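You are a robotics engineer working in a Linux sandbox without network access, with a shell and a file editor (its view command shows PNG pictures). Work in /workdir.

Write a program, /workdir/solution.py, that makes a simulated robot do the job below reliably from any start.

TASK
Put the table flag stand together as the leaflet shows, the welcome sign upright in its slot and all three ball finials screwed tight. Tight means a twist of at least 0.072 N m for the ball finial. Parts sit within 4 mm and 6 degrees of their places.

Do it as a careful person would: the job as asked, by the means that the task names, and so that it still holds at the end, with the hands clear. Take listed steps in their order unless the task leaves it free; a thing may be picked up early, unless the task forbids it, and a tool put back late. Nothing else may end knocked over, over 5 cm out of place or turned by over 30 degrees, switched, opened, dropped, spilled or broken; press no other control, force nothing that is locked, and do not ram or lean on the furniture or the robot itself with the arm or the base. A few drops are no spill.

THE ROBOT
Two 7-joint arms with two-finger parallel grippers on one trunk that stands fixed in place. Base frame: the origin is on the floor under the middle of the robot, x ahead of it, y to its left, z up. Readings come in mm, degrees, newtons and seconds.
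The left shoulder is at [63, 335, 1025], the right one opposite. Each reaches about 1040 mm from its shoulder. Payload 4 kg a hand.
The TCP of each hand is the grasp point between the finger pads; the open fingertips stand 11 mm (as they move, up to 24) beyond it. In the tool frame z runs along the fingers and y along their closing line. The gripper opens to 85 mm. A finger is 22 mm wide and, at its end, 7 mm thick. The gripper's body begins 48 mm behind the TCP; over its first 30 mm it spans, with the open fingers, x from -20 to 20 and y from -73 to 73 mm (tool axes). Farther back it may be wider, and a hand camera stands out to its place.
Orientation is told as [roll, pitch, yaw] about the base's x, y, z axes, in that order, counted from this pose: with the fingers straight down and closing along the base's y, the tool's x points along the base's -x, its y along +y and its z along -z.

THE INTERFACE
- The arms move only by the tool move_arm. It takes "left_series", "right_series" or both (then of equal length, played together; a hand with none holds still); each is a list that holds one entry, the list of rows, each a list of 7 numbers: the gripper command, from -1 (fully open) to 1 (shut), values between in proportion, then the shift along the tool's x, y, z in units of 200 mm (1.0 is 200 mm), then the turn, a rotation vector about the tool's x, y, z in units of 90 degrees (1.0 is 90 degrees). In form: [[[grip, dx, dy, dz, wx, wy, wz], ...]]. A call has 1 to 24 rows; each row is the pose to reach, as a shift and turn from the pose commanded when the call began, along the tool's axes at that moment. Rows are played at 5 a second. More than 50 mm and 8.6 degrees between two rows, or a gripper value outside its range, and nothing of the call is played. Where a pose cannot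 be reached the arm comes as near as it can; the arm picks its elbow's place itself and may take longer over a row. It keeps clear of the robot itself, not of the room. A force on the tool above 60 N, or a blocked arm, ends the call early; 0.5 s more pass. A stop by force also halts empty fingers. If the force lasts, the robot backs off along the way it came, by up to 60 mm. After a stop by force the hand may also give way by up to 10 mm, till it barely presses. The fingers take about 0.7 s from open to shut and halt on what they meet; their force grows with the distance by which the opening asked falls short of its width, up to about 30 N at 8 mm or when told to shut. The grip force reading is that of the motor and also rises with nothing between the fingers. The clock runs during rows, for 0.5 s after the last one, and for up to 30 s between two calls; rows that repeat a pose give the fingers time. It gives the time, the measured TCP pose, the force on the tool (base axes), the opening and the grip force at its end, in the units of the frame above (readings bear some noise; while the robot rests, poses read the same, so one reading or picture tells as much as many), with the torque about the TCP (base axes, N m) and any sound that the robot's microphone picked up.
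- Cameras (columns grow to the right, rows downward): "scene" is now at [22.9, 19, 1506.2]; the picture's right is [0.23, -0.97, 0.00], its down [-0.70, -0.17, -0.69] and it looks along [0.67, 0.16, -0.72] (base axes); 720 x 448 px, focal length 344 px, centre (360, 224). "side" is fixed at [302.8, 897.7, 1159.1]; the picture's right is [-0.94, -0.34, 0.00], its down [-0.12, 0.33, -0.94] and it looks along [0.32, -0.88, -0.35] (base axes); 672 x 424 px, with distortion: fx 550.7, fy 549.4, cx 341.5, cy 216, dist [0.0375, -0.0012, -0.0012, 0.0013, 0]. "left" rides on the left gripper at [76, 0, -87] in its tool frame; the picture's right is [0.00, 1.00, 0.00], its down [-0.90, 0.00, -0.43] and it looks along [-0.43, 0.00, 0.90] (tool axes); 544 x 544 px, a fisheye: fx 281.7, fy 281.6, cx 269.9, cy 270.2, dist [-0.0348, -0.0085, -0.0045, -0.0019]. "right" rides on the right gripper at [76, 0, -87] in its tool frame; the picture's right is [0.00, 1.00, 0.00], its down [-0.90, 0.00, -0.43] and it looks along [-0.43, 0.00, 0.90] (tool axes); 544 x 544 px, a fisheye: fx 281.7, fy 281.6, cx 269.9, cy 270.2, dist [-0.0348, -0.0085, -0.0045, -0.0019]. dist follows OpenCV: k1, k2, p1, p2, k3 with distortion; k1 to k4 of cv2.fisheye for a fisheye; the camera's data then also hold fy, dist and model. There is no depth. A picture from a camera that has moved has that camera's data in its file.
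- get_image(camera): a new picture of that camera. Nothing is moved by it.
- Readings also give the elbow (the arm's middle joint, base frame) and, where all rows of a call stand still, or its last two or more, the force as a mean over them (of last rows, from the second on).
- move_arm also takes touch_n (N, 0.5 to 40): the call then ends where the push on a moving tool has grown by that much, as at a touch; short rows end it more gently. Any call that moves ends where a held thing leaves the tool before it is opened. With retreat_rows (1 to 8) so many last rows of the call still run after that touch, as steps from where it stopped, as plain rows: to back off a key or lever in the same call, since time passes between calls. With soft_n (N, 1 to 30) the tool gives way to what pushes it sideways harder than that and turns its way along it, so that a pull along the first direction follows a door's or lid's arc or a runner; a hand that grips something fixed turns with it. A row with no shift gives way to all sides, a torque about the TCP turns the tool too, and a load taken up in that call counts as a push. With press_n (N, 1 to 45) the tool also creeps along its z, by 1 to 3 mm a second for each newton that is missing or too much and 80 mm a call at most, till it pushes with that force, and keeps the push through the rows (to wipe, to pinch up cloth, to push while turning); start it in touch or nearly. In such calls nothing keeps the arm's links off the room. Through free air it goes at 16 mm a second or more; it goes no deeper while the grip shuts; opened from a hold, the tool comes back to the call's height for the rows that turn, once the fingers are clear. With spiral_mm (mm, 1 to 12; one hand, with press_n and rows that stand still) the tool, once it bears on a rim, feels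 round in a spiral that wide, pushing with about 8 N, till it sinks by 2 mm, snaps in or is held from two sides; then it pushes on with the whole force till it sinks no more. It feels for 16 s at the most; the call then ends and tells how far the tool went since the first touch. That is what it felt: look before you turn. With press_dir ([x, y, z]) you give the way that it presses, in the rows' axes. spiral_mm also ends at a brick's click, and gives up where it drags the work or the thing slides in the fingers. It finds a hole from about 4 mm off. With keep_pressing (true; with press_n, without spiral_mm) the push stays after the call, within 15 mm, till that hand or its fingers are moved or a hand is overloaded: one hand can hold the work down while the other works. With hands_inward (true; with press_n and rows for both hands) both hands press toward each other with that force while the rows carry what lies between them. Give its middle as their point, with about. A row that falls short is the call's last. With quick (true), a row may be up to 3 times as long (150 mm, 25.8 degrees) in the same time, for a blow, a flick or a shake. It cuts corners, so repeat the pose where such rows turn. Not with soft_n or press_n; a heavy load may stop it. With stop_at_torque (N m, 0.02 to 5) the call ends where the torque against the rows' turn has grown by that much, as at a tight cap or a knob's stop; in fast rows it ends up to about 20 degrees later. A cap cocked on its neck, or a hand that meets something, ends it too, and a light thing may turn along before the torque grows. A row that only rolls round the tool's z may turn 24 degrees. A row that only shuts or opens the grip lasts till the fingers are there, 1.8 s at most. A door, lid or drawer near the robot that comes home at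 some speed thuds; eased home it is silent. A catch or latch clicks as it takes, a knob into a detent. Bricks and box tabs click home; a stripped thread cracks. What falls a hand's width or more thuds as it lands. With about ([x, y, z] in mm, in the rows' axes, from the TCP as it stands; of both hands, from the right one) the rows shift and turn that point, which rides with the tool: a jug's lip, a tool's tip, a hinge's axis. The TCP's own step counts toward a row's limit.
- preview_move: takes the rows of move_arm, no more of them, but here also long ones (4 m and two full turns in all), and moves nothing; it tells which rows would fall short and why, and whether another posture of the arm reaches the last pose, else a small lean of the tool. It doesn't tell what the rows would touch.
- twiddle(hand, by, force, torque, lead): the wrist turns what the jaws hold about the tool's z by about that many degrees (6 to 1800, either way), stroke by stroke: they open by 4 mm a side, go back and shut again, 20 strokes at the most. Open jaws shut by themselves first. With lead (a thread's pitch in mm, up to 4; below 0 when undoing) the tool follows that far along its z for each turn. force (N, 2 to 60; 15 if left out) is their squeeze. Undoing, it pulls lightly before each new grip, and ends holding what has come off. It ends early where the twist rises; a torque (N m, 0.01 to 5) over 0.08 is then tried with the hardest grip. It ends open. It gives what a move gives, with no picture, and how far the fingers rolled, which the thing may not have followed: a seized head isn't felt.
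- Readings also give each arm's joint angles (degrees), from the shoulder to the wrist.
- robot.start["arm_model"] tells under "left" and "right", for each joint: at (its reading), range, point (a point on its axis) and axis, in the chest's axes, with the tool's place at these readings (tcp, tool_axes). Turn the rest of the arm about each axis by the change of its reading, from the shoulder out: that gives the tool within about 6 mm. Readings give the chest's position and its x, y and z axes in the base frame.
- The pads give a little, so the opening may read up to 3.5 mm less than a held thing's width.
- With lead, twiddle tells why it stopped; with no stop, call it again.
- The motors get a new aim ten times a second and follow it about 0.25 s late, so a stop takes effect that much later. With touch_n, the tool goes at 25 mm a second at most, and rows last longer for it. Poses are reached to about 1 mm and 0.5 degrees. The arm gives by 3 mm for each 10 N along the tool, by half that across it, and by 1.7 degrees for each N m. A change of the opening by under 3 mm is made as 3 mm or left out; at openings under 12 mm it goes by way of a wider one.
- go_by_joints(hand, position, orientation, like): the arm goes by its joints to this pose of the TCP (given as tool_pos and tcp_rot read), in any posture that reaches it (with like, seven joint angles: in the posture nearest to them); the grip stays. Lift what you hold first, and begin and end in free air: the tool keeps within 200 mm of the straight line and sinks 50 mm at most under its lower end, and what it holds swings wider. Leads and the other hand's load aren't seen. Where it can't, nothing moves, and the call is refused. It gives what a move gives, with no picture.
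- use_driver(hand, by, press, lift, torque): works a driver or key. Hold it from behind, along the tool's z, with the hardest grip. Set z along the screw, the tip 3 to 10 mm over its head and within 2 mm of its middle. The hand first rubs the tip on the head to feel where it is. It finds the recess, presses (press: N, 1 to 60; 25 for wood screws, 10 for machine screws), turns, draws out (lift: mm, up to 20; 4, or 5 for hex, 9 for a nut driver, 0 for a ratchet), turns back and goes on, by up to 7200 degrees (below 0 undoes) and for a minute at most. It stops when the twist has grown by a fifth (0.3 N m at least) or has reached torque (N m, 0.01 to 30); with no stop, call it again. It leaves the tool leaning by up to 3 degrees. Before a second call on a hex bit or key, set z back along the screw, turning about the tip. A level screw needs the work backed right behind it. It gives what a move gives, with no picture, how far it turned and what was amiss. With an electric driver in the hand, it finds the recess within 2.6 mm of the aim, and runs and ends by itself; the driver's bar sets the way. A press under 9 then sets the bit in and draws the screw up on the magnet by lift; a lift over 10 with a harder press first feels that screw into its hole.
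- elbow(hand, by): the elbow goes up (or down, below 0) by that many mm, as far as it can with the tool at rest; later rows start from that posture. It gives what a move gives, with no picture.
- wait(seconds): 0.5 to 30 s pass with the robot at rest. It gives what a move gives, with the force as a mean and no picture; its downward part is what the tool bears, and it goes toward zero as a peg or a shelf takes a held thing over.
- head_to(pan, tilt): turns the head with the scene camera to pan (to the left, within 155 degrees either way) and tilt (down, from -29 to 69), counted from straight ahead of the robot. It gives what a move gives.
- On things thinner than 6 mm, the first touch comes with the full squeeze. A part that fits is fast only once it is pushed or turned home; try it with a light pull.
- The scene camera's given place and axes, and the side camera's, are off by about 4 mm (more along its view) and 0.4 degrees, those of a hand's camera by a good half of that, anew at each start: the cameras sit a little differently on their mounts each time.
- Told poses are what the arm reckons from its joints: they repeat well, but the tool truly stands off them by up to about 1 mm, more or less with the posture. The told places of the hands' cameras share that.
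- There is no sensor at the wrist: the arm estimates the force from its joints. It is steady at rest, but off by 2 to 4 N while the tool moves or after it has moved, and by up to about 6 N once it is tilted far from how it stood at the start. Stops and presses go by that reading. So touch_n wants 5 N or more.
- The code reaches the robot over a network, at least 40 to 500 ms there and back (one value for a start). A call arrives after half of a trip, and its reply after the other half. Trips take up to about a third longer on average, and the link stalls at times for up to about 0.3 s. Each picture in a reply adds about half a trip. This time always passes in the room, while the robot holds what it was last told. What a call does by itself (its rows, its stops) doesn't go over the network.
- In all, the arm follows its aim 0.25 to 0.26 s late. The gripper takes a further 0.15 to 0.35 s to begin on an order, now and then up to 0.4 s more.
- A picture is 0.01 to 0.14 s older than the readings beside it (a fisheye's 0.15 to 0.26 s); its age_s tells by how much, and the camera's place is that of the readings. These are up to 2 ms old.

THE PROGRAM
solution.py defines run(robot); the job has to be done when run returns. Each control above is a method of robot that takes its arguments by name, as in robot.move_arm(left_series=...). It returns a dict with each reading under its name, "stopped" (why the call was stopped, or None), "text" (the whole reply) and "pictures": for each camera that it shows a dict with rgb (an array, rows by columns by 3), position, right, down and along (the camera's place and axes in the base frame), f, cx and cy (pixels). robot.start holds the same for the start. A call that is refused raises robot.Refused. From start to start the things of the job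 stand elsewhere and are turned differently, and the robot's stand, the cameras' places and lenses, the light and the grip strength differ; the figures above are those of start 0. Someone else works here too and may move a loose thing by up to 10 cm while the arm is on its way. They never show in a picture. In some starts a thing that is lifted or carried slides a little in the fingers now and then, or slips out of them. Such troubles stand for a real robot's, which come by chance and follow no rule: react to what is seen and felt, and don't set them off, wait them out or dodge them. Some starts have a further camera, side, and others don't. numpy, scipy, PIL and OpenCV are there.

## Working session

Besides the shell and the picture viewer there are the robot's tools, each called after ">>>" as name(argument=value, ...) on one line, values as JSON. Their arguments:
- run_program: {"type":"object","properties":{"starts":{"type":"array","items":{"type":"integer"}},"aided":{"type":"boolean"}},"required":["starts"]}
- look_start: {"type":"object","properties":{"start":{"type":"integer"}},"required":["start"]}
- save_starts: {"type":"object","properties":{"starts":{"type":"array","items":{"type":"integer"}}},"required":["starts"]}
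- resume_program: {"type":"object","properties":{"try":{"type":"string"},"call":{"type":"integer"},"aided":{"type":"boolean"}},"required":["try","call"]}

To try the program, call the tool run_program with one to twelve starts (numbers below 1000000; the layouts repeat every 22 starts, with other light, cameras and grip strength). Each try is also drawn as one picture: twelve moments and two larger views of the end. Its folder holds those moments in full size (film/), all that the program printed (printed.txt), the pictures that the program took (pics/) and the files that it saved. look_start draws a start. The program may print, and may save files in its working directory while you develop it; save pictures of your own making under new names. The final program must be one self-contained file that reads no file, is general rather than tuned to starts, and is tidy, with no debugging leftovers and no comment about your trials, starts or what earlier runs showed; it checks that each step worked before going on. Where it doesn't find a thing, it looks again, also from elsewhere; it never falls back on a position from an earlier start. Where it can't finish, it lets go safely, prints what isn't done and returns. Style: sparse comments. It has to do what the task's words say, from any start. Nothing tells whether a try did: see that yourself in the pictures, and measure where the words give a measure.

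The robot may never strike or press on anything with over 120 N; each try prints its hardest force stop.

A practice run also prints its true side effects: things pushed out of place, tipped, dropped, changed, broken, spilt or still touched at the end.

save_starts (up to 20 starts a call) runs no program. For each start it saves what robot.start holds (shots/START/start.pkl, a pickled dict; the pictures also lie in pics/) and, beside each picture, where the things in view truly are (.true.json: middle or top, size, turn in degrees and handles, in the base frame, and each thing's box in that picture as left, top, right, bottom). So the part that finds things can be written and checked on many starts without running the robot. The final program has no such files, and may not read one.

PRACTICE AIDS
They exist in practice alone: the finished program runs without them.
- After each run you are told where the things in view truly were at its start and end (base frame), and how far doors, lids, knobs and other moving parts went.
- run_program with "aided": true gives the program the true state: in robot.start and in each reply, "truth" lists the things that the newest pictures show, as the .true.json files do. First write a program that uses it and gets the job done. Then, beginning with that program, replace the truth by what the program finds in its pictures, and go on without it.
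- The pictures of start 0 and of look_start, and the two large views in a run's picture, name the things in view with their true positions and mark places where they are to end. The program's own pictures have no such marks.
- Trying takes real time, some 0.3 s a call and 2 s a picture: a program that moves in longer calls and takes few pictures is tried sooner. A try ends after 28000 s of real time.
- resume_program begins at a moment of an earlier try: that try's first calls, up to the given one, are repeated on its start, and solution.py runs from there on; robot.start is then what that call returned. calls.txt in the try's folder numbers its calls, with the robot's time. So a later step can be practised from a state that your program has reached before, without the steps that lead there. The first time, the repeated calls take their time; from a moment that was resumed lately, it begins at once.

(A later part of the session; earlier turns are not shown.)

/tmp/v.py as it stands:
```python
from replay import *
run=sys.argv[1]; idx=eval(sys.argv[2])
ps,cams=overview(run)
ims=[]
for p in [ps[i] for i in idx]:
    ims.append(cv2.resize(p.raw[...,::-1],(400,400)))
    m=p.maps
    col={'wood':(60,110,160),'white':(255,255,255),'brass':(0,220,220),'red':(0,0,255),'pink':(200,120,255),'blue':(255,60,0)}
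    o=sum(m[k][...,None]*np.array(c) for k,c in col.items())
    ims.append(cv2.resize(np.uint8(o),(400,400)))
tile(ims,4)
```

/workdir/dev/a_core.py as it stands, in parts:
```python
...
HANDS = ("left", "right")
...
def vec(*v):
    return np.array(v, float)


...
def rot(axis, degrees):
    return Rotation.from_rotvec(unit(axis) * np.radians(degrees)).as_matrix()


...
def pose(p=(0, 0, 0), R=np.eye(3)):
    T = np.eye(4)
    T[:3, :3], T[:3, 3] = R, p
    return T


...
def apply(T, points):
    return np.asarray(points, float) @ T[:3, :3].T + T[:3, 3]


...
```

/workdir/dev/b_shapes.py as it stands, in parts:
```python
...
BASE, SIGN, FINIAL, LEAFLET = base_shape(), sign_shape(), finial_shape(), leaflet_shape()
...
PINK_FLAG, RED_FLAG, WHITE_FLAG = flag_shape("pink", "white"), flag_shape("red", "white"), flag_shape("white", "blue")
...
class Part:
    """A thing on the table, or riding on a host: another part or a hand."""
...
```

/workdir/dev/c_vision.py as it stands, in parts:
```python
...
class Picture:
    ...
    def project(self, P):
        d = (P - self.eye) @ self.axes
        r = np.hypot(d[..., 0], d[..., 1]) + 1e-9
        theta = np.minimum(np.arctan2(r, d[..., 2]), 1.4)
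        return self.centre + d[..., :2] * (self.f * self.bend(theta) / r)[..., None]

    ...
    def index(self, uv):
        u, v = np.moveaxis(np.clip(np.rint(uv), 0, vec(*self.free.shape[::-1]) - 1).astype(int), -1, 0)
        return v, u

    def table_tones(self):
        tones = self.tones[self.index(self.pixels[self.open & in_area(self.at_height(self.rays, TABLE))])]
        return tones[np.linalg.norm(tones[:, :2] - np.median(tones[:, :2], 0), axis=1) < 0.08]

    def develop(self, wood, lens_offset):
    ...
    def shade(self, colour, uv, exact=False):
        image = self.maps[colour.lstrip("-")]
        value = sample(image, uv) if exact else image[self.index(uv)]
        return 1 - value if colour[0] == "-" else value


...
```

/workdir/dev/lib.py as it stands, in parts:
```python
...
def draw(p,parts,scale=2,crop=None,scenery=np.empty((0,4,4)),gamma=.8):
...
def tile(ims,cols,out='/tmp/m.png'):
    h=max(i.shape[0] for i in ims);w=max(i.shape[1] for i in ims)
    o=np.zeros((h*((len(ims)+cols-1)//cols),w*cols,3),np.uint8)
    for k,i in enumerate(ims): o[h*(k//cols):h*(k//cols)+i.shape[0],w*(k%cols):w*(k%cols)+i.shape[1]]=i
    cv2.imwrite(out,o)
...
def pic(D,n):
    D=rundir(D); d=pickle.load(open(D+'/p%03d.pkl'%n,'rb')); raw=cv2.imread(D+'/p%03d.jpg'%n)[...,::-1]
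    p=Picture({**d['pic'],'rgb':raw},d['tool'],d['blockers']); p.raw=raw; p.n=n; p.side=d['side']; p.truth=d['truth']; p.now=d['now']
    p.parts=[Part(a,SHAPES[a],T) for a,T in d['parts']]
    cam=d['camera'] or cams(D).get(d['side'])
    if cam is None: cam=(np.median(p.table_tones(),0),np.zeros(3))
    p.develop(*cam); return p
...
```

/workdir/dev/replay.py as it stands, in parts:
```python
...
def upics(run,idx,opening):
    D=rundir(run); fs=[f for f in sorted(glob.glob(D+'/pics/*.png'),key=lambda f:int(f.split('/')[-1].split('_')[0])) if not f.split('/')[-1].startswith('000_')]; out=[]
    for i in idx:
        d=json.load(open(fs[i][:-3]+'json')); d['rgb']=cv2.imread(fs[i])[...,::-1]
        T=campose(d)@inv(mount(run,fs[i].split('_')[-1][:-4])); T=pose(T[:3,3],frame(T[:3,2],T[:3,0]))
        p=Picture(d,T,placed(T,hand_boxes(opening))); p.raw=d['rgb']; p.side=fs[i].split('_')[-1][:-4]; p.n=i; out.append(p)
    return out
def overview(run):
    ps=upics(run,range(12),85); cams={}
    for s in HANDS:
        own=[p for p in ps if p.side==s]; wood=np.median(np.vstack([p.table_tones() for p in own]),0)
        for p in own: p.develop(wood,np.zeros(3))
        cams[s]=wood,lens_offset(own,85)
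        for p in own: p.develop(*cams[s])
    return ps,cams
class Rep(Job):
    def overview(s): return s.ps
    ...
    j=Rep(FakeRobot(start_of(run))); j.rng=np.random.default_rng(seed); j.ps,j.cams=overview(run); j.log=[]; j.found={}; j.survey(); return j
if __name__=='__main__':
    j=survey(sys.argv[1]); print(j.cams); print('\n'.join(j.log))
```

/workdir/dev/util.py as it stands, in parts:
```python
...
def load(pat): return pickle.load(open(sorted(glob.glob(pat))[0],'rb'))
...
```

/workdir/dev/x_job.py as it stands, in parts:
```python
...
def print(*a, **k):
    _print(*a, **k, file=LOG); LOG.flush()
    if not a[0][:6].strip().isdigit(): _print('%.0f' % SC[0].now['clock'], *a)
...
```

View /tmp/m.png

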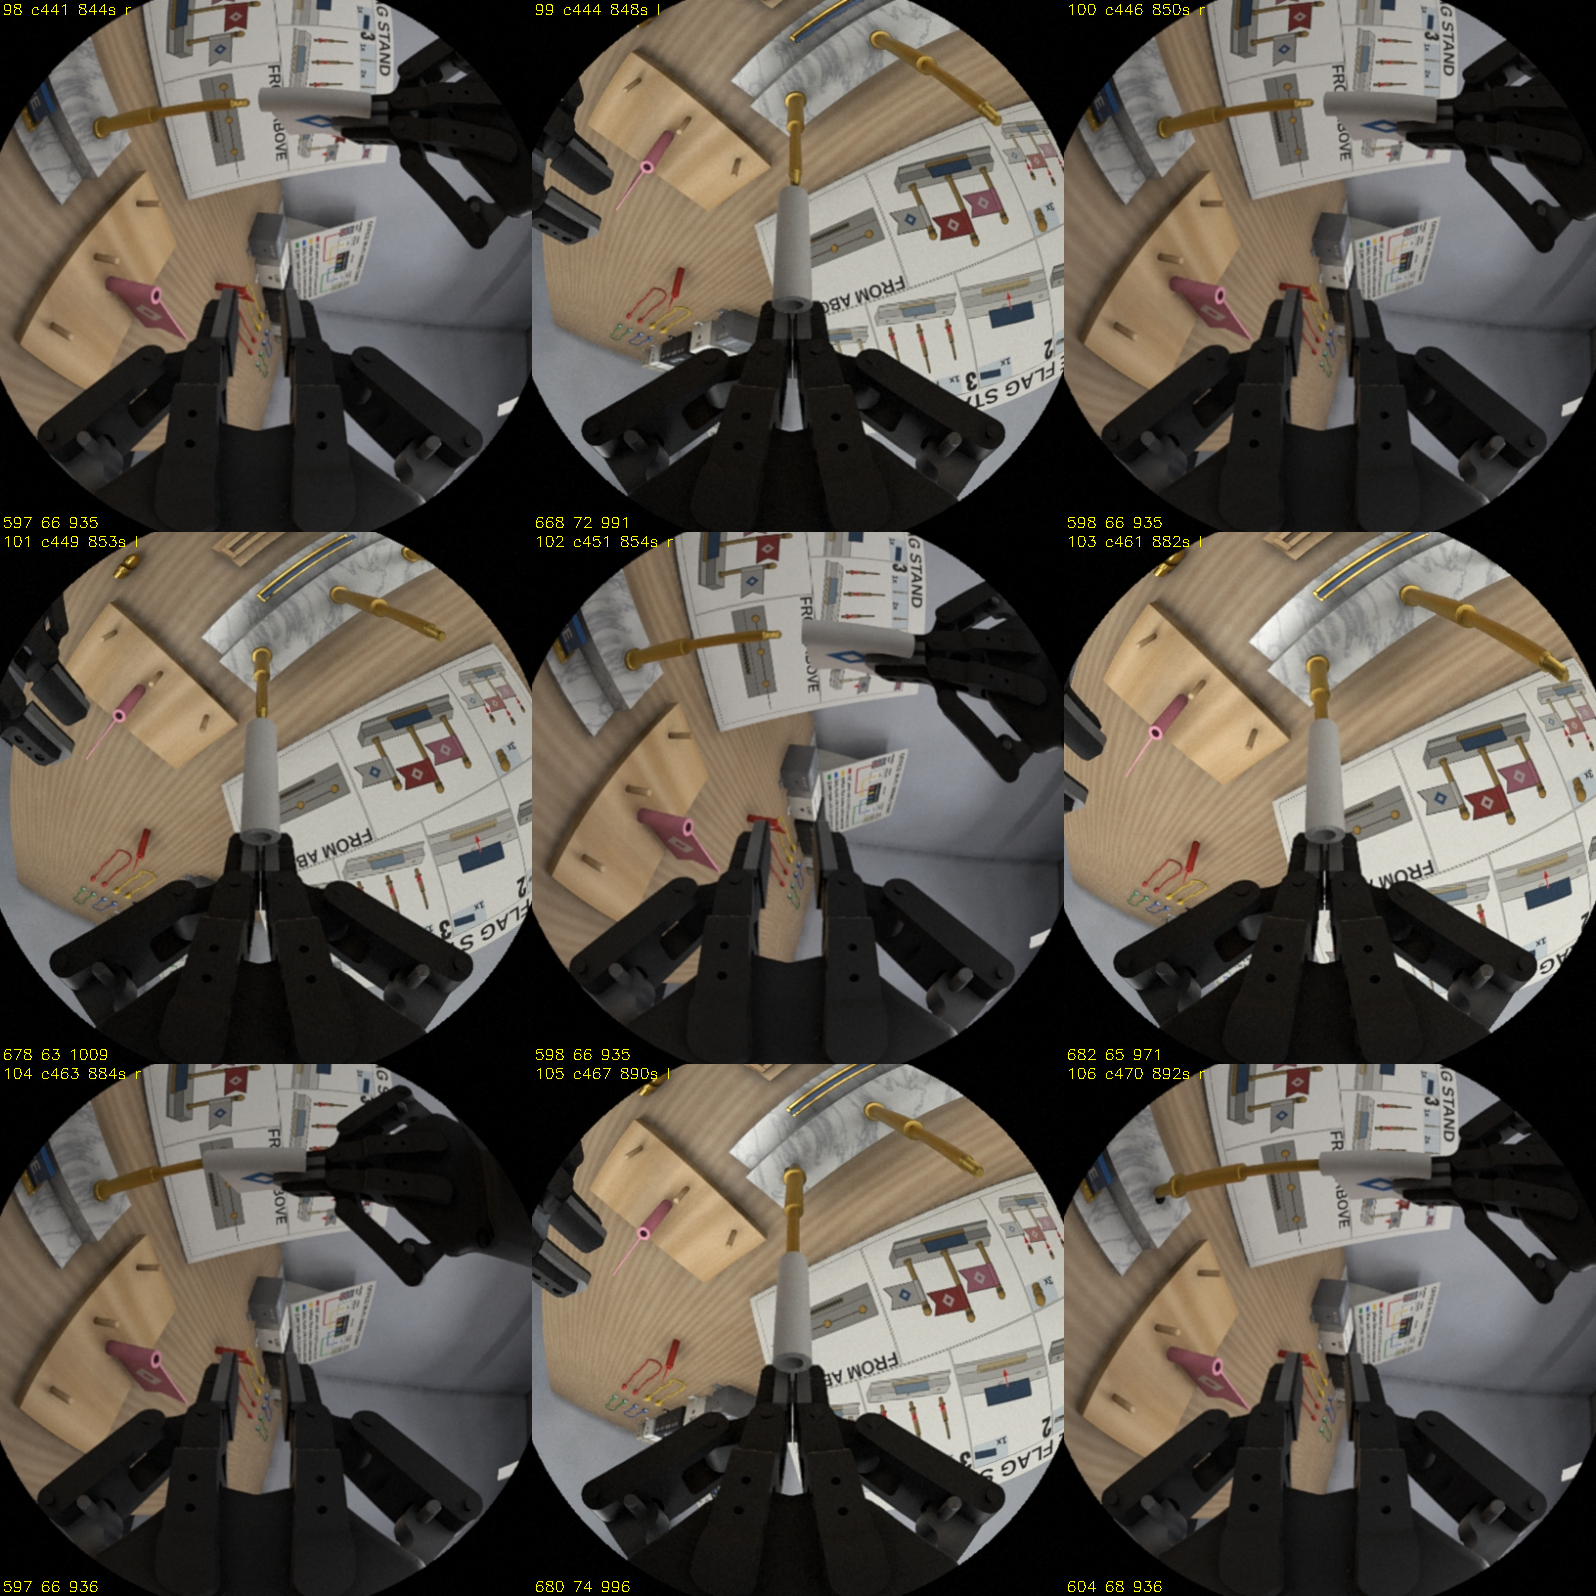

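```bash
cd /workdir/dev; export OMP_NUM_THREADS=1; cp /tmp/v.py vmaps.py; python vmaps.py 045_start211 '[1,2,5,6,7,8,9,11]'; python - <<'EOF'
import json
for t in json.load(open('/workdir/shots/211/pics/000_scene.true.json'))['things']: print({k:t[k] for k in t if k in('name','centre','yaw','tilt')})
EOF
```

```text
{'name': 'flag stand base', 'centre': [738.0, 30.0, 755.0], 'yaw': 107.0, 'tilt': 0}
{'name': 'short mast', 'centre': [607.0, 224.0, 816.0], 'yaw': 1.0, 'tilt': 0}
{'name': 'pink flag', 'centre': [775.0, -249.0, 767.0], 'yaw': -93.0, 'tilt': 0}
{'name': 'tall mast', 'centre': [747.0, 226.0, 833.0], 'yaw': 1.0, 'tilt': 0}
{'name': 'red flag', 'centre': [540.0, -258.0, 767.0], 'yaw': -84.0, 'tilt': 0}
{'name': 'short mast', 'centre': [677.0, 225.0, 816.0], 'yaw': 1.0, 'tilt': 0}
{'name': 'white flag', 'centre': [529.0, -100.0, 767.0], 'yaw': -39.0, 'tilt': 0}
{'name': 'welcome sign', 'centre': [591.0, 33.0, 766.0], 'yaw': -77.0, 'tilt': 0}
{'name': 'ball finial', 'centre': [525.0, 171.0, 749.0], 'yaw': 35.0, 'tilt': 88}
{'name': 'ball finial', 'centre': [670.0, -132.0, 749.0], 'yaw': 15.0, 'tilt': 88}
{'name': 'ball finial', 'centre': [528.0, -25.0, 749.0], 'yaw': 48.0, 'tilt': 88}
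{'name': 'flag holder', 'centre': [649.0, -242.0, 761.0], 'yaw': -87.0, 'tilt': 0}
{'name': 'sign holder', 'centre': [591.0, 33.0, 748.0], 'yaw': -77.0, 'tilt': 0}
```

View /tmp/m.png

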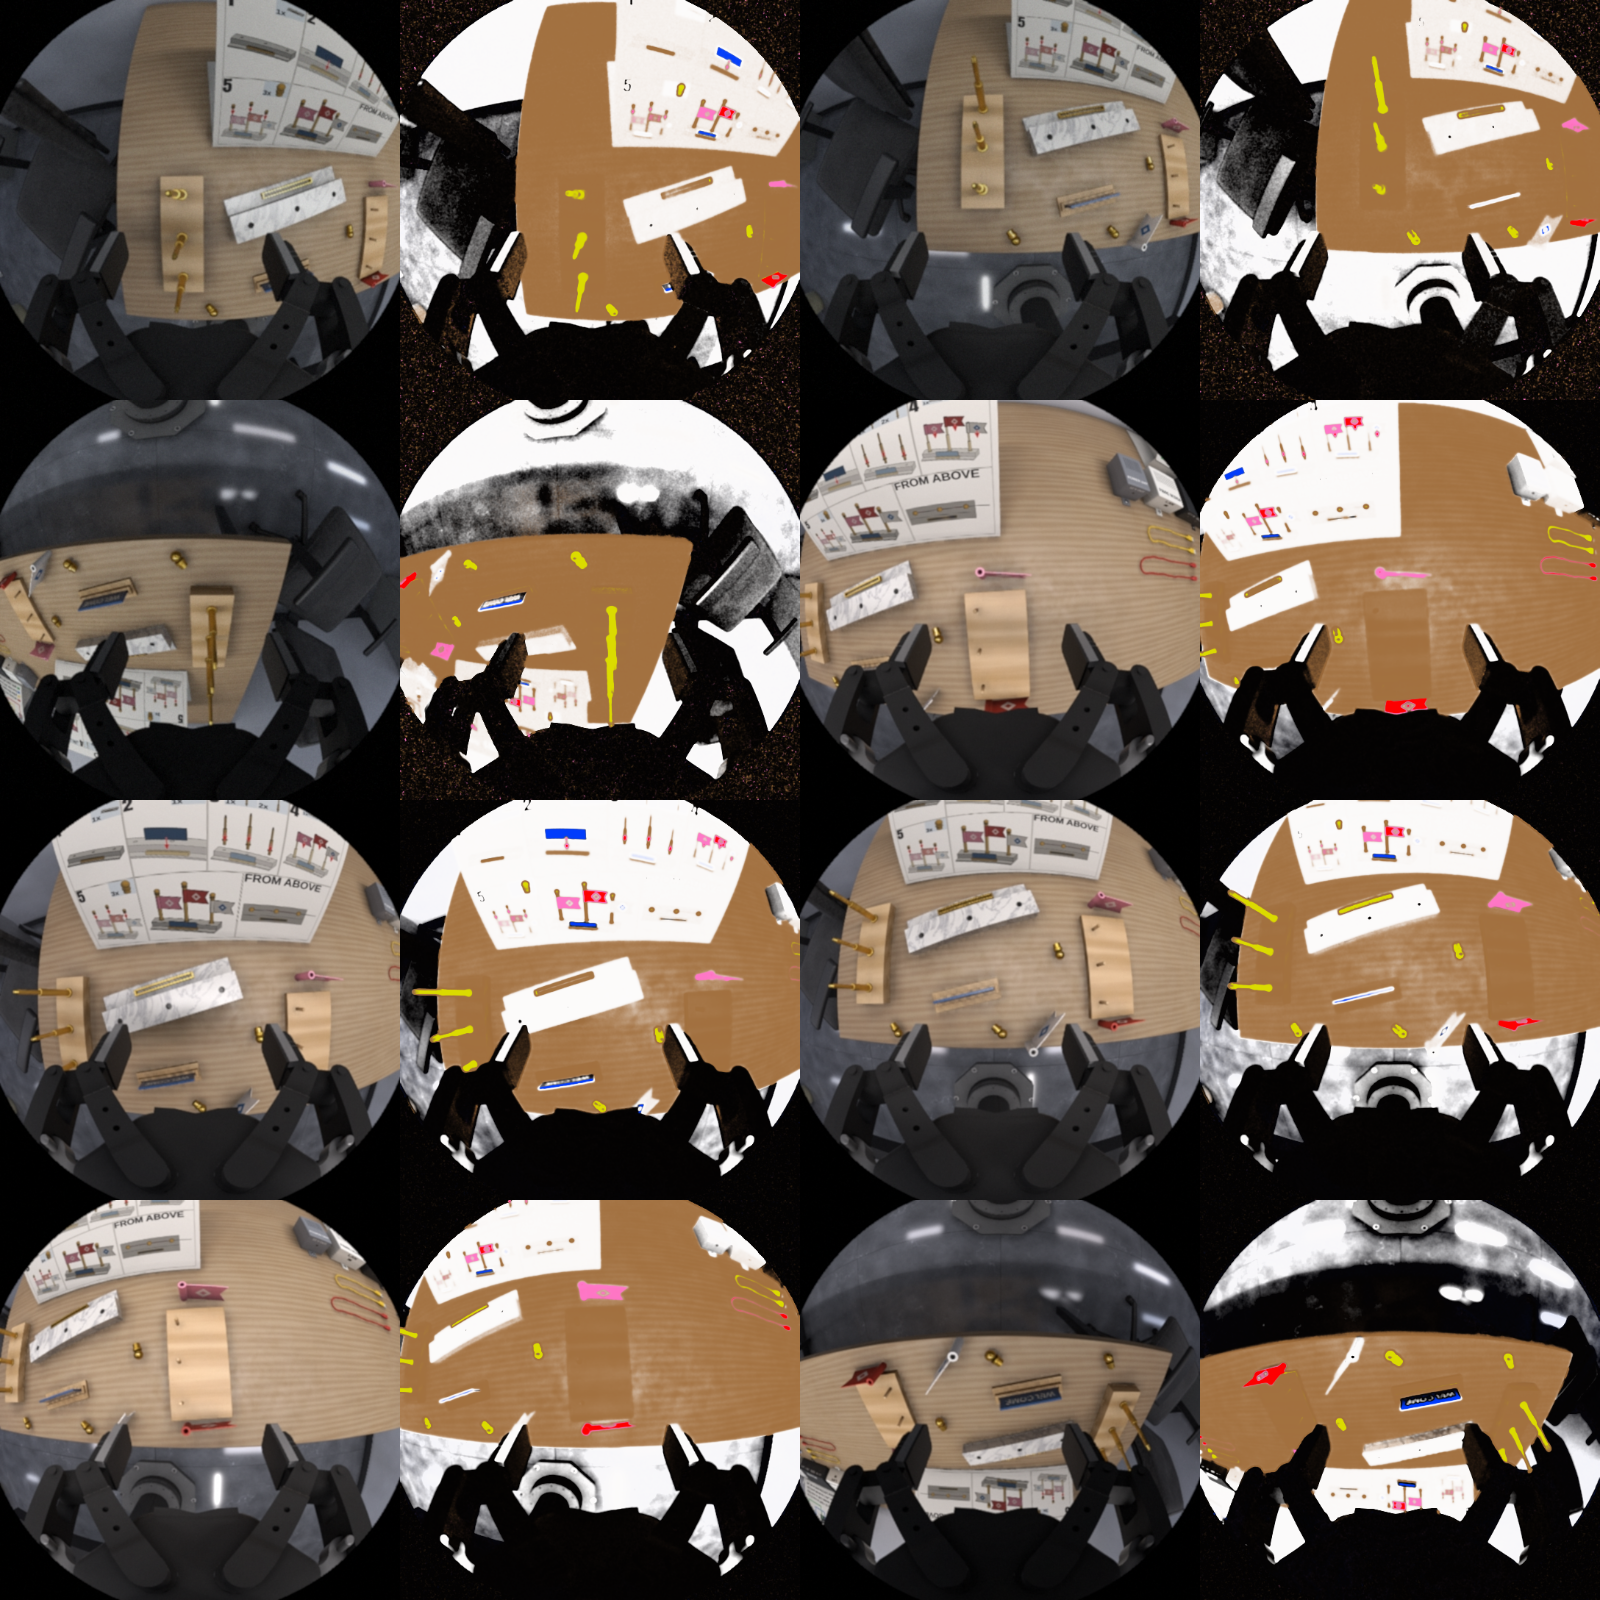

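```bash
cd /workdir/dev; export OMP_NUM_THREADS=1; nproc; ls -d ../runs/04[0-4]_* ../runs/03[5-9]_* | wc -l; cat tover.py; cat > ttone.py <<'EOF'
from lib import *
from multiprocessing import Pool
def one(D):
    try:
        ps=[pic(D,n) for n in range(1,13)]; parts=pic(D,13).parts
    except Exception as e: return None
    out=[]
    for s in HANDS:
        own=[p for p in ps if p.side==s]
        wood=np.median(np.vstack([p.table_tones() for p in own]),0)
        black=np.median([np.percentile(p.rgb[440:500,230:310].mean(2),50) for p in own])
        row=[*wood,black]
        for names,g in ((['base'],0),(['short mast','tall mast'],0),(['red flag'],0),(['pink flag'],0),(['welcome sign'],0)):
            t=[]
            for q in parts:
                if q.name in names and q.local is not None:
                    P=apply(q.T,q.shape.probes[g][1])
                    for p in own:
                        uv=p.project(P); ok=p.free[p.index(uv)]; t.append((p.tones[p.index(uv[ok])]-wood))
            t=np.vstack(t) if t else np.zeros((0,3))
            if len(t)>5:
                r=np.hypot(t[:,0],t[:,1]); t=t[r>=np.median(r)]; row+=list(np.median(t,0)[:2])
            else: row+=[np.nan]*2
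        out.append((D.split('/')[-1],s,row))
    return out
if __name__=='__main__':
    Ds=sorted(glob.glob('/workdir/runs/04[0-4]_*')+glob.glob('/workdir/runs/03[5-9]_*'))
    R=[x for r in Pool(4).map(one,Ds) if r for x in r]
    pickle.dump(R,open('/tmp/tones.pkl','wb'))
    A=np.array([r[2] for r in R]); np.set_printoptions(precision=2,suppress=True,linewidth=200)
    print(len(A),'wood a b l, black, white, brass, red, pink, blue'); 
    for q in (2,10,50,90,98): print(q,np.nanpercentile(A,q,axis=0))
    ok=np.isfinite(A).all(1); print(np.corrcoef(A[ok].T))
EOF
python ttone.py
```

```text
1
61
from lib import *
# offline: can the overview and close-ups be reached with the chair in the model
from sim import world
class Sim(FakeRobot):
    def __init__(s,now): s.start=dict(now); s.job=None
    def go_by_joints(s,hand,position,orientation,like): return {hand+'_tool_pos':position,hand+'_tcp_rot':orientation,hand+'_joint angles':like}
class J(Job):
    def snap(s,arm):
        s.n+=1
        class P: eye=apply(arm.T,LENS)
        return P
Arm.open_to=lambda s,o:None
for n in eval(sys.argv[1]):
    j=J(Sim(pickle.load(open(f'/workdir/shots/{n}/start.pkl','rb')))); j.n=0; k=[]
    for arm in j.arms:
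        j.park(arm.other); rows=(420, 200) if arm.out > 0 else (-240, -20)
        k.append(sum(j.reach(arm,[aimed(pose(R=R),(x,y,TABLE+10),350*SIGHT)]) for x, R, order in ((740, tool_down(0, 25), 1), (590, tool_down(0, 25), -1),(600, tool_down(180, 12, 0), 1)) for y in rows[::order]))
    j.cameras={1:1}
    for q in world(n):
        p=[p for p in j.parts if p.name==q.name and p.local is None][0]; p.T=q.T
    j.place_holders(); j.widen_span(j.scenery(j.leaflet)); out=[]
    for p in [j.masts[0]]+sorted(j.finials,key=lambda f:-f.middle[1]-f.middle[0])[:1]:
        ps=j.close_ups(p); out.append([(round(norm(q.eye-p.middle)),round(90-angle(q.eye-p.middle,Z))) for q in ps]+[round(angle(ps[0].eye-p.middle,ps[-1].eye-p.middle))])
    print(n,k,j.span,out,flush=True)
120 wood a b l, black, white, brass, red, pink, blue
2 [ 0.07  0.1   4.64 18.82 -0.15 -0.2   0.16  0.57  0.75 -0.08  0.25 -0.36 -0.38 -0.49]
10 [ 0.1   0.14  4.68 20.9  -0.15 -0.2   0.18  0.7   0.8  -0.06  0.27 -0.35 -0.34 -0.47]
50 [ 0.14  0.19  4.84 25.16 -0.14 -0.19  0.22  0.79  0.89  0.03  0.34 -0.32 -0.29 -0.43]
90 [ 0.18  0.25  4.94 29.19 -0.13 -0.18  0.24  0.86  0.96  0.09  0.37 -0.28 -0.23 -0.38]
98 [ 0.21  0.26  5.   34.45 -0.11 -0.16  0.25  0.89  0.99  0.12  0.38 -0.25 -0.18 -0.32]
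[[ 1.    0.53  0.08 -0.05 -0.37 -0.35  0.05  0.16  0.08  0.18 -0.02 -0.14  0.01 -0.07]
 [ 0.53  1.    0.08 -0.09 -0.28 -0.52 -0.04  0.16  0.03  0.11 -0.04 -0.1  -0.17 -0.16]
 [ 0.08  0.08  1.    0.77 -0.07 -0.31  0.04 -0.16  0.12  0.28 -0.1  -0.09  0.04  0.  ]
 [-0.05 -0.09  0.77  1.    0.04 -0.02  0.21 -0.04  0.03  0.16 -0.08  0.14  0.01 -0.07]
 [-0.37 -0.28 -0.07  0.04  1.    0.7   0.38  0.19  0.04  0.03  0.26  0.43  0.34  0.36]
 [-0.35 -0.52 -0.31 -0.02  0.7   1.    0.36  0.22 -0.05  0.01  0.16  0.47  0.44  0.46]
 [ 0.05 -0.04  0.04  0.21  0.38  0.36  1.    0.76  0.05  0.16  0.02  0.24  0.3   0.22]
 [ 0.16  0.16 -0.16 -0.04  0.19  0.22  0.76  1.   -0.04  0.13  0.05  0.29  0.06  0.06]
 [ 0.08  0.03  0.12  0.03  0.04 -0.05  0.05 -0.04  1.    0.67 -0.07 -0.18  0.11  0.08]
 [ 0.18  0.11  0.28  0.16  0.03  0.01  0.16  0.13  0.67  1.   -0.05 -0.05  0.28  0.22]
 [-0.02 -0.04 -0.1  -0.08  0.26  0.16  0.02  0.05 -0.07 -0.05  1.    0.62  0.03  0.1 ]
 [-0.14 -0.1  -0.09  0.14  0.43  0.47  0.24  0.29 -0.18 -0.05  0.62  1.    0.15  0.23]
 [ 0.01 -0.17  0.04  0.01  0.34  0.44  0.3   0.06  0.11  0.28  0.03  0.15  1.    0.89]
 [-0.07 -0.16  0.   -0.07  0.36  0.46  0.22  0.06  0.08  0.22  0.1   0.23  0.89  1.  ]]
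```

```bash
cd /workdir/dev; export OMP_NUM_THREADS=1; cat > t211.py <<'EOF'
from replay import *
run='045_start211'
ps,cams=overview(run)
more=upics(run,range(12,22),20)
for p in more: p.develop(*cams[p.side])
sign=Part('s',SIGN,pose((591,33,748),rot(Z,-77)))
def flag(sh,c,yaw): 
    R=rot(Z,yaw); return Part('f',sh,pose(vec(*c)-R@sh.middle,R))
wf=flag(WHITE_FLAG,(529,-100,767.5),-39); rf=flag(RED_FLAG,(540,-258,767.5),-84)
for name,q,g in (('sign',sign,0),('emblem',wf,0),('white',wf,1),('red',rf,0),('red emblem',rf,1)):
    print(name)
    for p in ps+more:
        P=apply(q.T,q.shape.probes[g][1]); uv=p.project(P); ok=p.free[p.index(uv)]
        if ok.sum()>2: print('  ',p.n,p.side,np.median(p.tones[p.index(uv[ok])]-cams[p.side][0],0),np.median(p.rgb[p.index(uv[ok])],0),'%.2f'%p.shade(q.shape.probes[g][0],uv[ok]).mean())
tile([draw(p,[sign,wf,rf],1) for p in [ps[3],ps[7],ps[8],ps[10],*more[:2],*more[6:9]]],3)
EOF
python t211.py
```

```text
sign
   0 left [-0.17 -0.32 -0.07] [89.57 92.89 98.4 ] 0.10
   1 left [-0.13 -0.27 -0.75] [42.92 44.05 51.22] 0.18
   2 left [-0.16 -0.27  0.11] [107.55 113.05 129.82] 0.02
   3 left [-0.12 -0.27  0.02] [100.51 102.26 115.68] 0.01
   4 left [-0.11 -0.24 -0.15] [85.33 85.24 96.48] 0.02
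   5 left [-0.27 -0.41 -0.52] [52.02 57.28 78.61] 0.48
   7 right [-0.18 -0.33 -0.43] [ 85.74  87.32 105.26] 0.32
   8 right [-0.12 -0.25 -0.24] [111.09 106.23 110.57] 0.01
   9 right [-0.13 -0.28 -0.3 ] [100.21 100.14 110.26] 0.04
   10 right [-0.17 -0.34 -0.91] [56.4  51.85 70.61] 0.40
   11 right [-0.25 -0.4  -0.87] [46.43 53.71 75.24] 0.54
   12 left [-0.46 -0.53 -0.34] [ 48.22  69.33 103.57] 0.80
   13 left [-0.2  -0.34 -0.45] [49.99 61.77 68.66] 0.44
   14 left [-0.22 -0.32  0.34] [126.82 143.14 172.81] 0.16
   15 left [-0.15 -0.29 -0.41] [56.5  64.69 62.11] 0.39
   16 left [-0.47 -0.53 -0.2 ] [ 52.09  80.95 122.73] 0.94
   17 left [-0.25 -0.37 -0.49] [45.03 59.15 63.6 ] 0.49
   18 right [-0.15 -0.29 -0.49] [80.73 82.07 87.21] 0.18
   21 right [-0.08 -0.2  -0.56] [77.73 75.63 82.72] 0.06
emblem
   0 left [-0.16 -0.26 -0.01] [ 93.48  99.1  111.32] 0.02
   2 left [-0.22 -0.31 -0.3 ] [64.16 72.73 86.37] 0.15
   3 left [-0.17 -0.25 -0.07] [ 89.24  93.66 103.48] 0.02
   5 left [-0.16 -0.26 -0.14] [82.66 87.07 96.5 ] 0.03
   8 right [-0.08 -0.16 -0.09] [136.35 124.28 119.97] 0.01
   10 right [-0.3  -0.38 -0.63] [63.96 72.08 86.99] 0.51
   11 right [-0.12 -0.2  -0.12] [125.09 120.54 121.48] 0.00
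   12 left [-0.35 -0.4  -0.59] [41.51 53.71 70.03] 0.54
   13 left [-0.46 -0.47 -0.52] [38.55 57.33 80.82] 0.91
   14 left [-0.37 -0.43 -0.37] [50.31 67.24 90.94] 0.78
   15 left [-0.08 -0.13  0.18] [128.72 121.54 116.74] 0.00
   16 left [-0.27 -0.36 -0.41] [54.47 64.72 81.5 ] 0.49
   17 left [-0.47 -0.49 -0.55] [36.76 55.46 80.18] 0.92
   18 right [-0.35 -0.41 -0.53] [67.11 78.79 97.88] 0.52
   21 right [-0.02 -0.05 -0.25] [123.47 106.23  91.18] 0.00
white
   0 left [-0.06 -0.11  0.27] [138.85 133.03 129.14] 0.70
   2 left [-0.06 -0.11  0.1 ] [115.74 111.44 109.92] 0.74
   3 left [-0.07 -0.12  0.17] [127.97 119.86 117.28] 0.75
   5 left [-0.07 -0.12  0.15] [121.97 116.76 110.93] 0.75
   7 right [-0.07 -0.15 -0.13] [130.87 119.41 114.78] 0.86
   8 right [-0.07 -0.15 -0.1 ] [136.33 124.05 116.27] 0.85
   9 right [-0.08 -0.15 -0.12] [131.26 120.48 115.21] 0.65
   10 right [-0.1  -0.17 -0.23] [114.78 107.45 106.9 ] 0.94
   11 right [-0.12 -0.18 -0.16] [126.63 116.18 110.99] 0.93
   12 left [-0.06 -0.12 -0.07] [97.9  92.88 89.26] 0.73
   13 left [-0.06 -0.11  0.15] [121.73 117.16 113.63] 0.75
   14 left [-0.06 -0.11  0.15] [125.7  117.12 113.64] 0.75
   15 left [-0.09 -0.13  0.21] [130.65 124.34 120.63] 0.79
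   16 left [-0.06 -0.11  0.04] [111.7  104.25  99.79] 0.70
   17 left [-0.06 -0.12  0.11] [118.72 111.98 107.42] 0.74
   18 right [-0.09 -0.17 -0.1 ] [132.49 123.93 120.76] 0.91
   19 right [-0.01  0.   -0.  ] [160.5  136.79 112.28] 0.07
   21 right [-0.11 -0.11 -0.6 ] [76.88 72.4  72.81] 0.16
red
   0 left [ 0.49  0.14 -0.63] [96.92 50.27 38.07] 0.58
   1 left [ 0.6   0.09 -0.73] [115.13  45.    35.94] 0.62
   2 left [ 0.59  0.05 -0.55] [106.22  55.44  42.76] 0.63
   5 left [ 0.78  0.04 -1.04] [81.26 31.35 24.33] 0.81
   6 right [ 0.54  0.02 -1.37] [68.92 31.67 25.73] 0.53
   8 right [ 0.65 -0.01 -0.62] [115.24  71.14  63.88] 0.58
   9 right [ 0.57 -0.06 -0.53] [144.18  78.61  73.62] 0.59
   10 right [ 0.86  0.04 -1.59] [72.97 23.06 17.02] 0.99
   11 right [ 0.77  0.01 -1.48] [78.2  26.57 21.  ] 0.90
   12 left [ 0.85  0.11 -1.28] [55.81 23.5  15.63] 0.90
   13 left [ 0.7   0.05 -0.79] [107.18  42.03  38.16] 0.65
   14 left [ 0.67  0.05 -0.58] [117.15  53.57  44.41] 0.72
   17 left [ 0.69  0.03 -0.74] [106.99  44.68  38.64] 0.64
   18 right [ 0.57 -0.07 -0.6 ] [155.81  72.32  63.32] 0.80
   19 right [ 0.87  0.03 -1.66] [73.93 21.31 16.35] 1.00
   20 right [ 0.63 -0.04 -1.06] [92.36 43.36 36.5 ] 0.70
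   21 right [ 0.9   0.05 -1.49] [81.89 26.11 19.02] 1.00
red emblem
   1 left [ 0.24 -0.05 -0.16] [125.91  84.08  75.13] 0.07
   2 left [ 0.42 -0.01 -0.41] [109.91  64.49  55.5 ] 0.02
   5 left [ 0.41 -0.05 -0.68] [84.47 47.98 42.71] 0.01
   8 right [ 0.48 -0.03 -0.63] [125.64  70.95  61.12] 0.02
   9 right [ 0.43 -0.05 -0.63] [121.59  70.35  60.48] 0.02
   10 right [ 0.14 -0.14 -0.73] [87.52 63.53 60.35] 0.27
   11 right [ 0.24 -0.12 -0.8 ] [90.2  59.49 55.28] 0.22
   13 left [ 0.26 -0.05 -0.27] [119.61  75.18  67.27] 0.05
   14 left [ 0.52 -0.01 -0.41] [128.98  67.    57.95] 0.01
   17 left [ 0.29 -0.05 -0.26] [116.23  75.59  68.03] 0.05
   18 right [ 0.44 -0.08 -0.43] [164.94  86.91  76.62] 0.01
   19 right [ 0.   -0.16 -0.51] [95.56 80.32 77.72] 0.56
   20 right [ 0.15 -0.13 -0.64] [99.36 69.67 65.59] 0.19
   21 right [ 0.21 -0.1  -0.61] [104.66  72.87  66.32] 0.29
```

View /tmp/m.png

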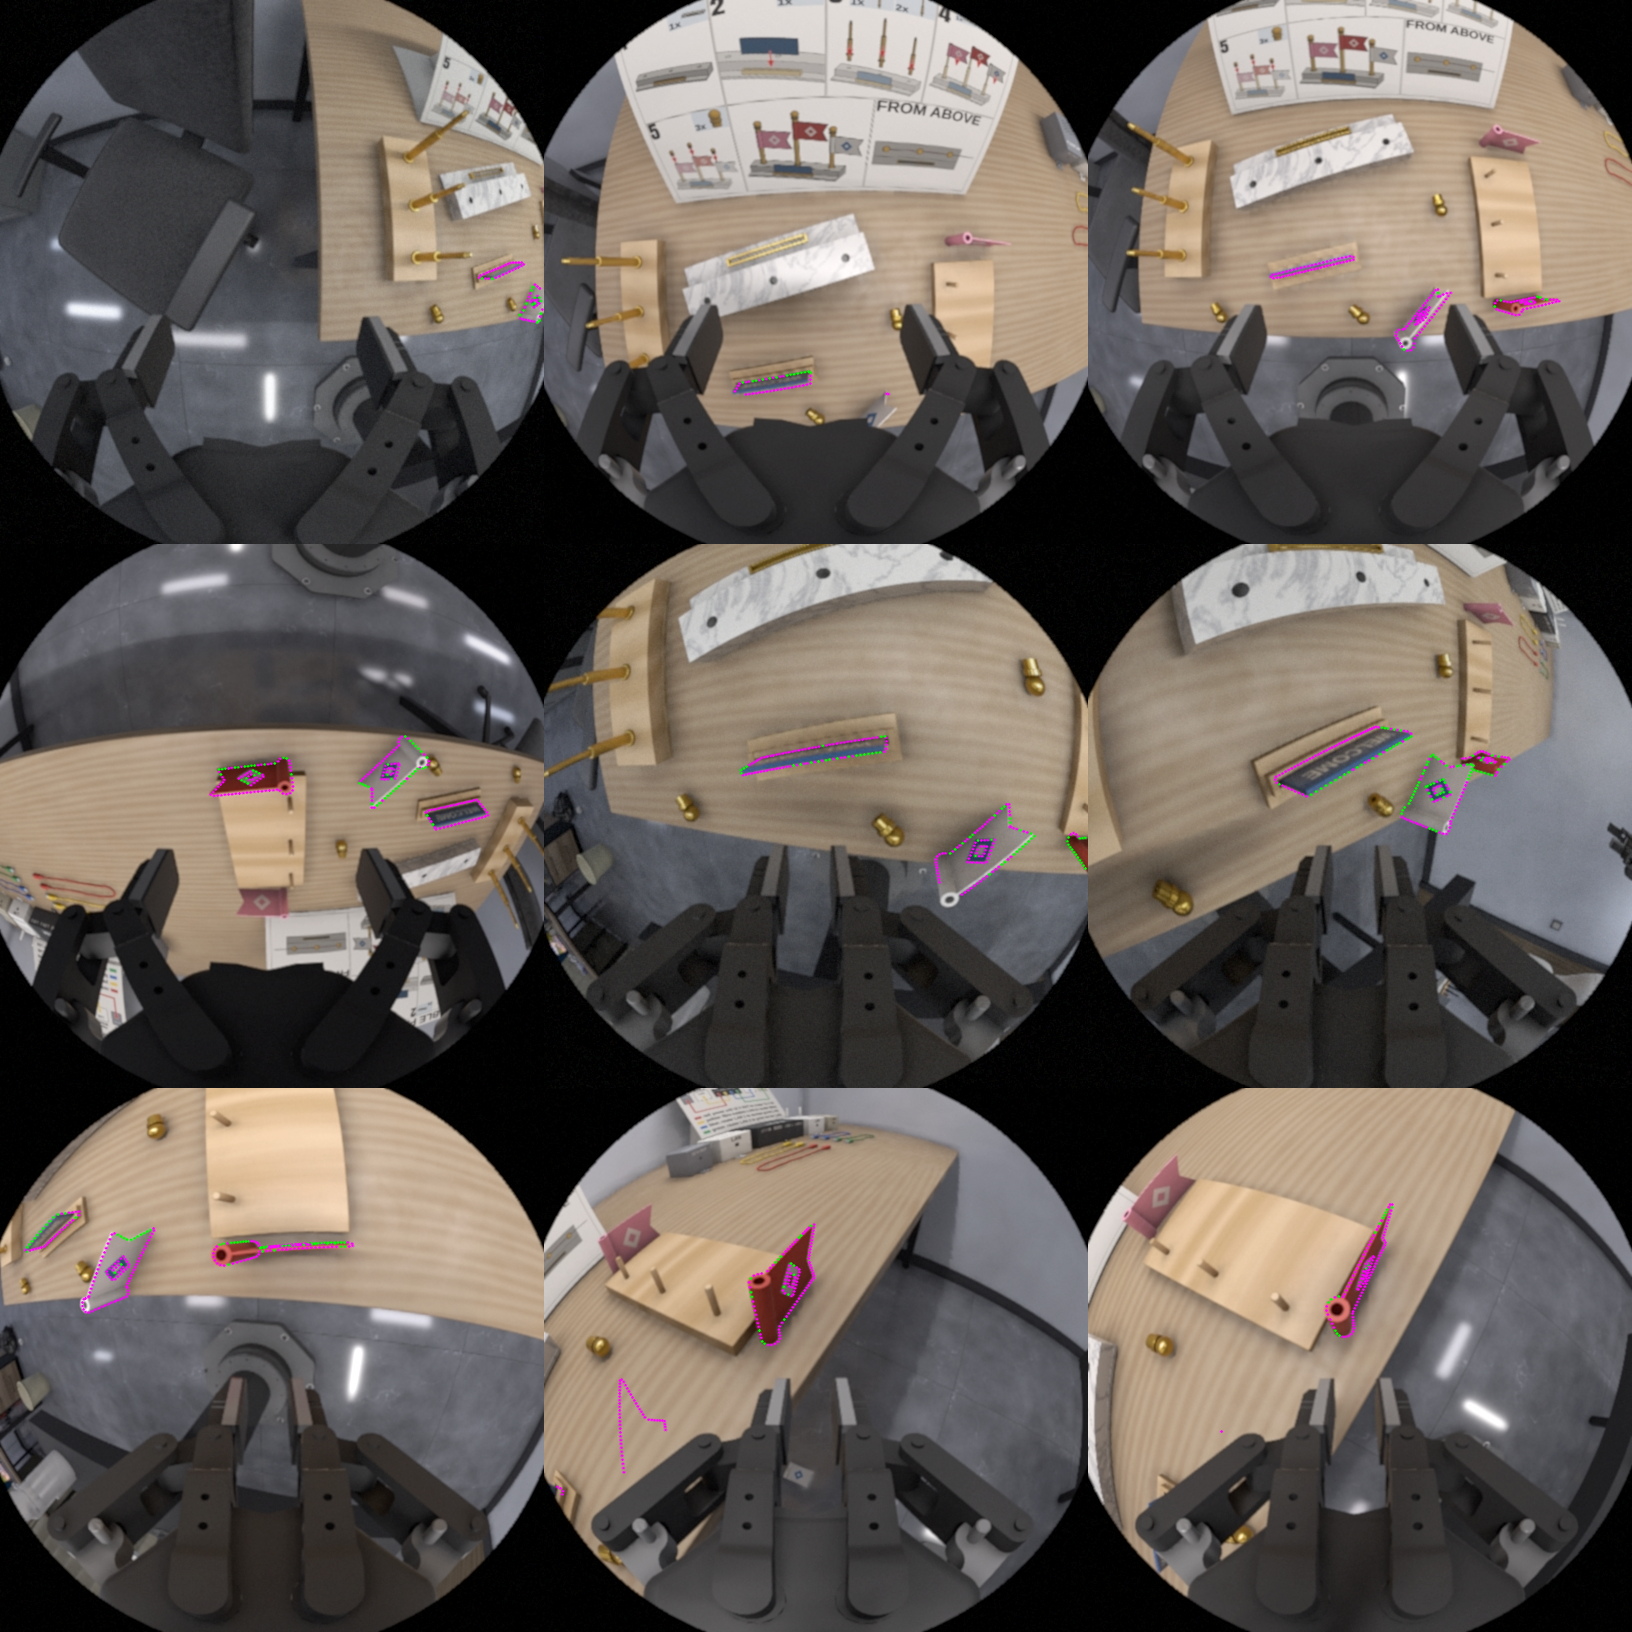

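```bash
cd /workdir/runs; for d in 03[0-9]_* 04[0-4]_*; do [ -f $d/log.txt ] || continue; grep -n "left the tool" $d/log.txt | grep -v Could | while IFS=: read n rest; do p=$(head -n $n $d/log.txt | grep ' pick ' | tail -1); name=$(echo "$p" | awk '{print $3" "$4}'); e=$(tail -n +$n $d/log.txt | grep "examine $name True" | head -1 | cut -c1-80); echo "$d | $(echo $p | cut -c1-80) | $(echo $rest | cut -c1-30) | $e"; done; done
```

```text
(no output)
```

```bash
cd /workdir/runs; grep -c "left the tool" */log.txt | grep -v ':0' | tr '\n' ' '; echo; grep -h -B3 -A6 "left the tool" 044_start131/log.txt | cut -c1-220 | head -40
```

```text
028_start52/log.txt:1 031_start55/log.txt:1 031_start59/log.txt:1 033_start4/log.txt:1 033_start9/log.txt:1 034_start0/log.txt:1 035_start75/log.txt:1 035_start82/log.txt:2 035_start83/log.txt:1 035_start85/log.txt:1 038_start87/log.txt:1 038_start91/log.txt:2 038_start92/log.txt:2 038_start93/log.txt:1 039_start94/log.txt:1 039_start97/log.txt:1 039_start98/log.txt:2 039_start99/log.txt:1 040_start106/log.txt:2 040_start107/log.txt:1 040_start109/log.txt:4 041_start113/log.txt:1 044_start130/log.txt:2 044_start131/log.txt:3 
  1442 pick ball finial right w18 slew 0 lean 31 [556.  116.6 769.2]
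  1459  close_in right open 17.1 off [ 0.8  0.3 -0.5] F [0.6, -0.9, 2.0] | f80 p159 ball f 24/42 d[0.1 1.2 0. ] err [-0.6  0.9 -0.7] yaw 88/3 tilt 90/88
  1462  fit_load f81 p160 ball f 28/40 d[ 0.3  0.7 -0.1] err [-0.2  0.4 -0.1] tilt 89/88
Could not put a finial on: stopped (right hand): the held thing left the tool; the commanded pose is now the measured one
  1465 lose ball finial
  1470 survey 
  1565  survey []
  1565 review 
  1588 examine base True p174 [733.1  84.7 754.5] err [ 0.1  0.7 -0.5] yaw 86/86 tilt 0/0
  1588  inspect f82 p173,174 base 174/265 124/179 d[ 0.3 -0.8  0.1] err [ 0.4 -0.1  0.1] yaw 86/86 tilt 0/0; welcom 8/19 18/25 d[ 0.1 -0.5  0. ] err [ 0.9 -0.3  0. ] yaw -94/-93 tilt 0/0
--
  1606 pick ball finial left w18 slew 0 lean 26 [532.   80.8 767.9]
  1621  close_in left open 17.7 off [ 0.4  0.1 -0.2] F [0.2, 2.3, 1.6] | f86 p177 ball f 32/45 d[ 0.7  0.4 -0. ] err [ 0.2  0.  -0.6] yaw -55/45 tilt 86/88
  1624  fit_load f87 p178 ball f 32/44 d[-0.2 -0.1 -0.7] err [-0.5 -0.5 -0.6] tilt 86/88
Could not put a finial on: stopped (left hand): the held thing left the tool; the commanded pose is now the measured one
  1626 lose ball finial
  1630 survey 
  1709  survey []
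  1709 review 
  1733 examine base True p192 [732.7  84.5 754.9] err [-0.3  0.5 -0.1] yaw 86/86 tilt 0/0
  1733  inspect f88 p191,192 base 204/371 151/216 d[ 0.3 -0.5 -0.2] err [ 0.   0.  -0.2] yaw 86/86 tilt 0/0; welcom 12/30 25/33 d[ 0.4 -0.7 -0.3] err [ 0.7 -0.7 -0.3] yaw -94/-93 tilt 0/0
--
  2169  close_in left open 30.9 off [0.5 0.2 0.4] F [-2.3, 1.7, 1.5] | f126 p238 ball f 27/42 d[ 0.3 -1.   0. ] err [ 0.6 -0.2  0.2] yaw -160/-75 tilt 88/88
  2172  fit_load f127 p239 ball f 27/44 d[ 0.7  0.1 -0.6] err [0.3 0.1 0.1] tilt 89/87
  2179  carry True lean 58
Could not put a finial on: stopped in row 5 (left hand): the held thing left the tool; the commanded pose is now the measured one
  2180 lose ball finial
  2182   ! move_arm {'heard': 'thud, thud, thud'} 
  2185 survey 
  2294 examine ball finial False p253 [ 835.7 -417.2  822.7] err [ 117.7 -502.2 -106.3] yaw 21/-124 tilt 46/0
  2294  survey ['ball finial']
  2294 review 
```

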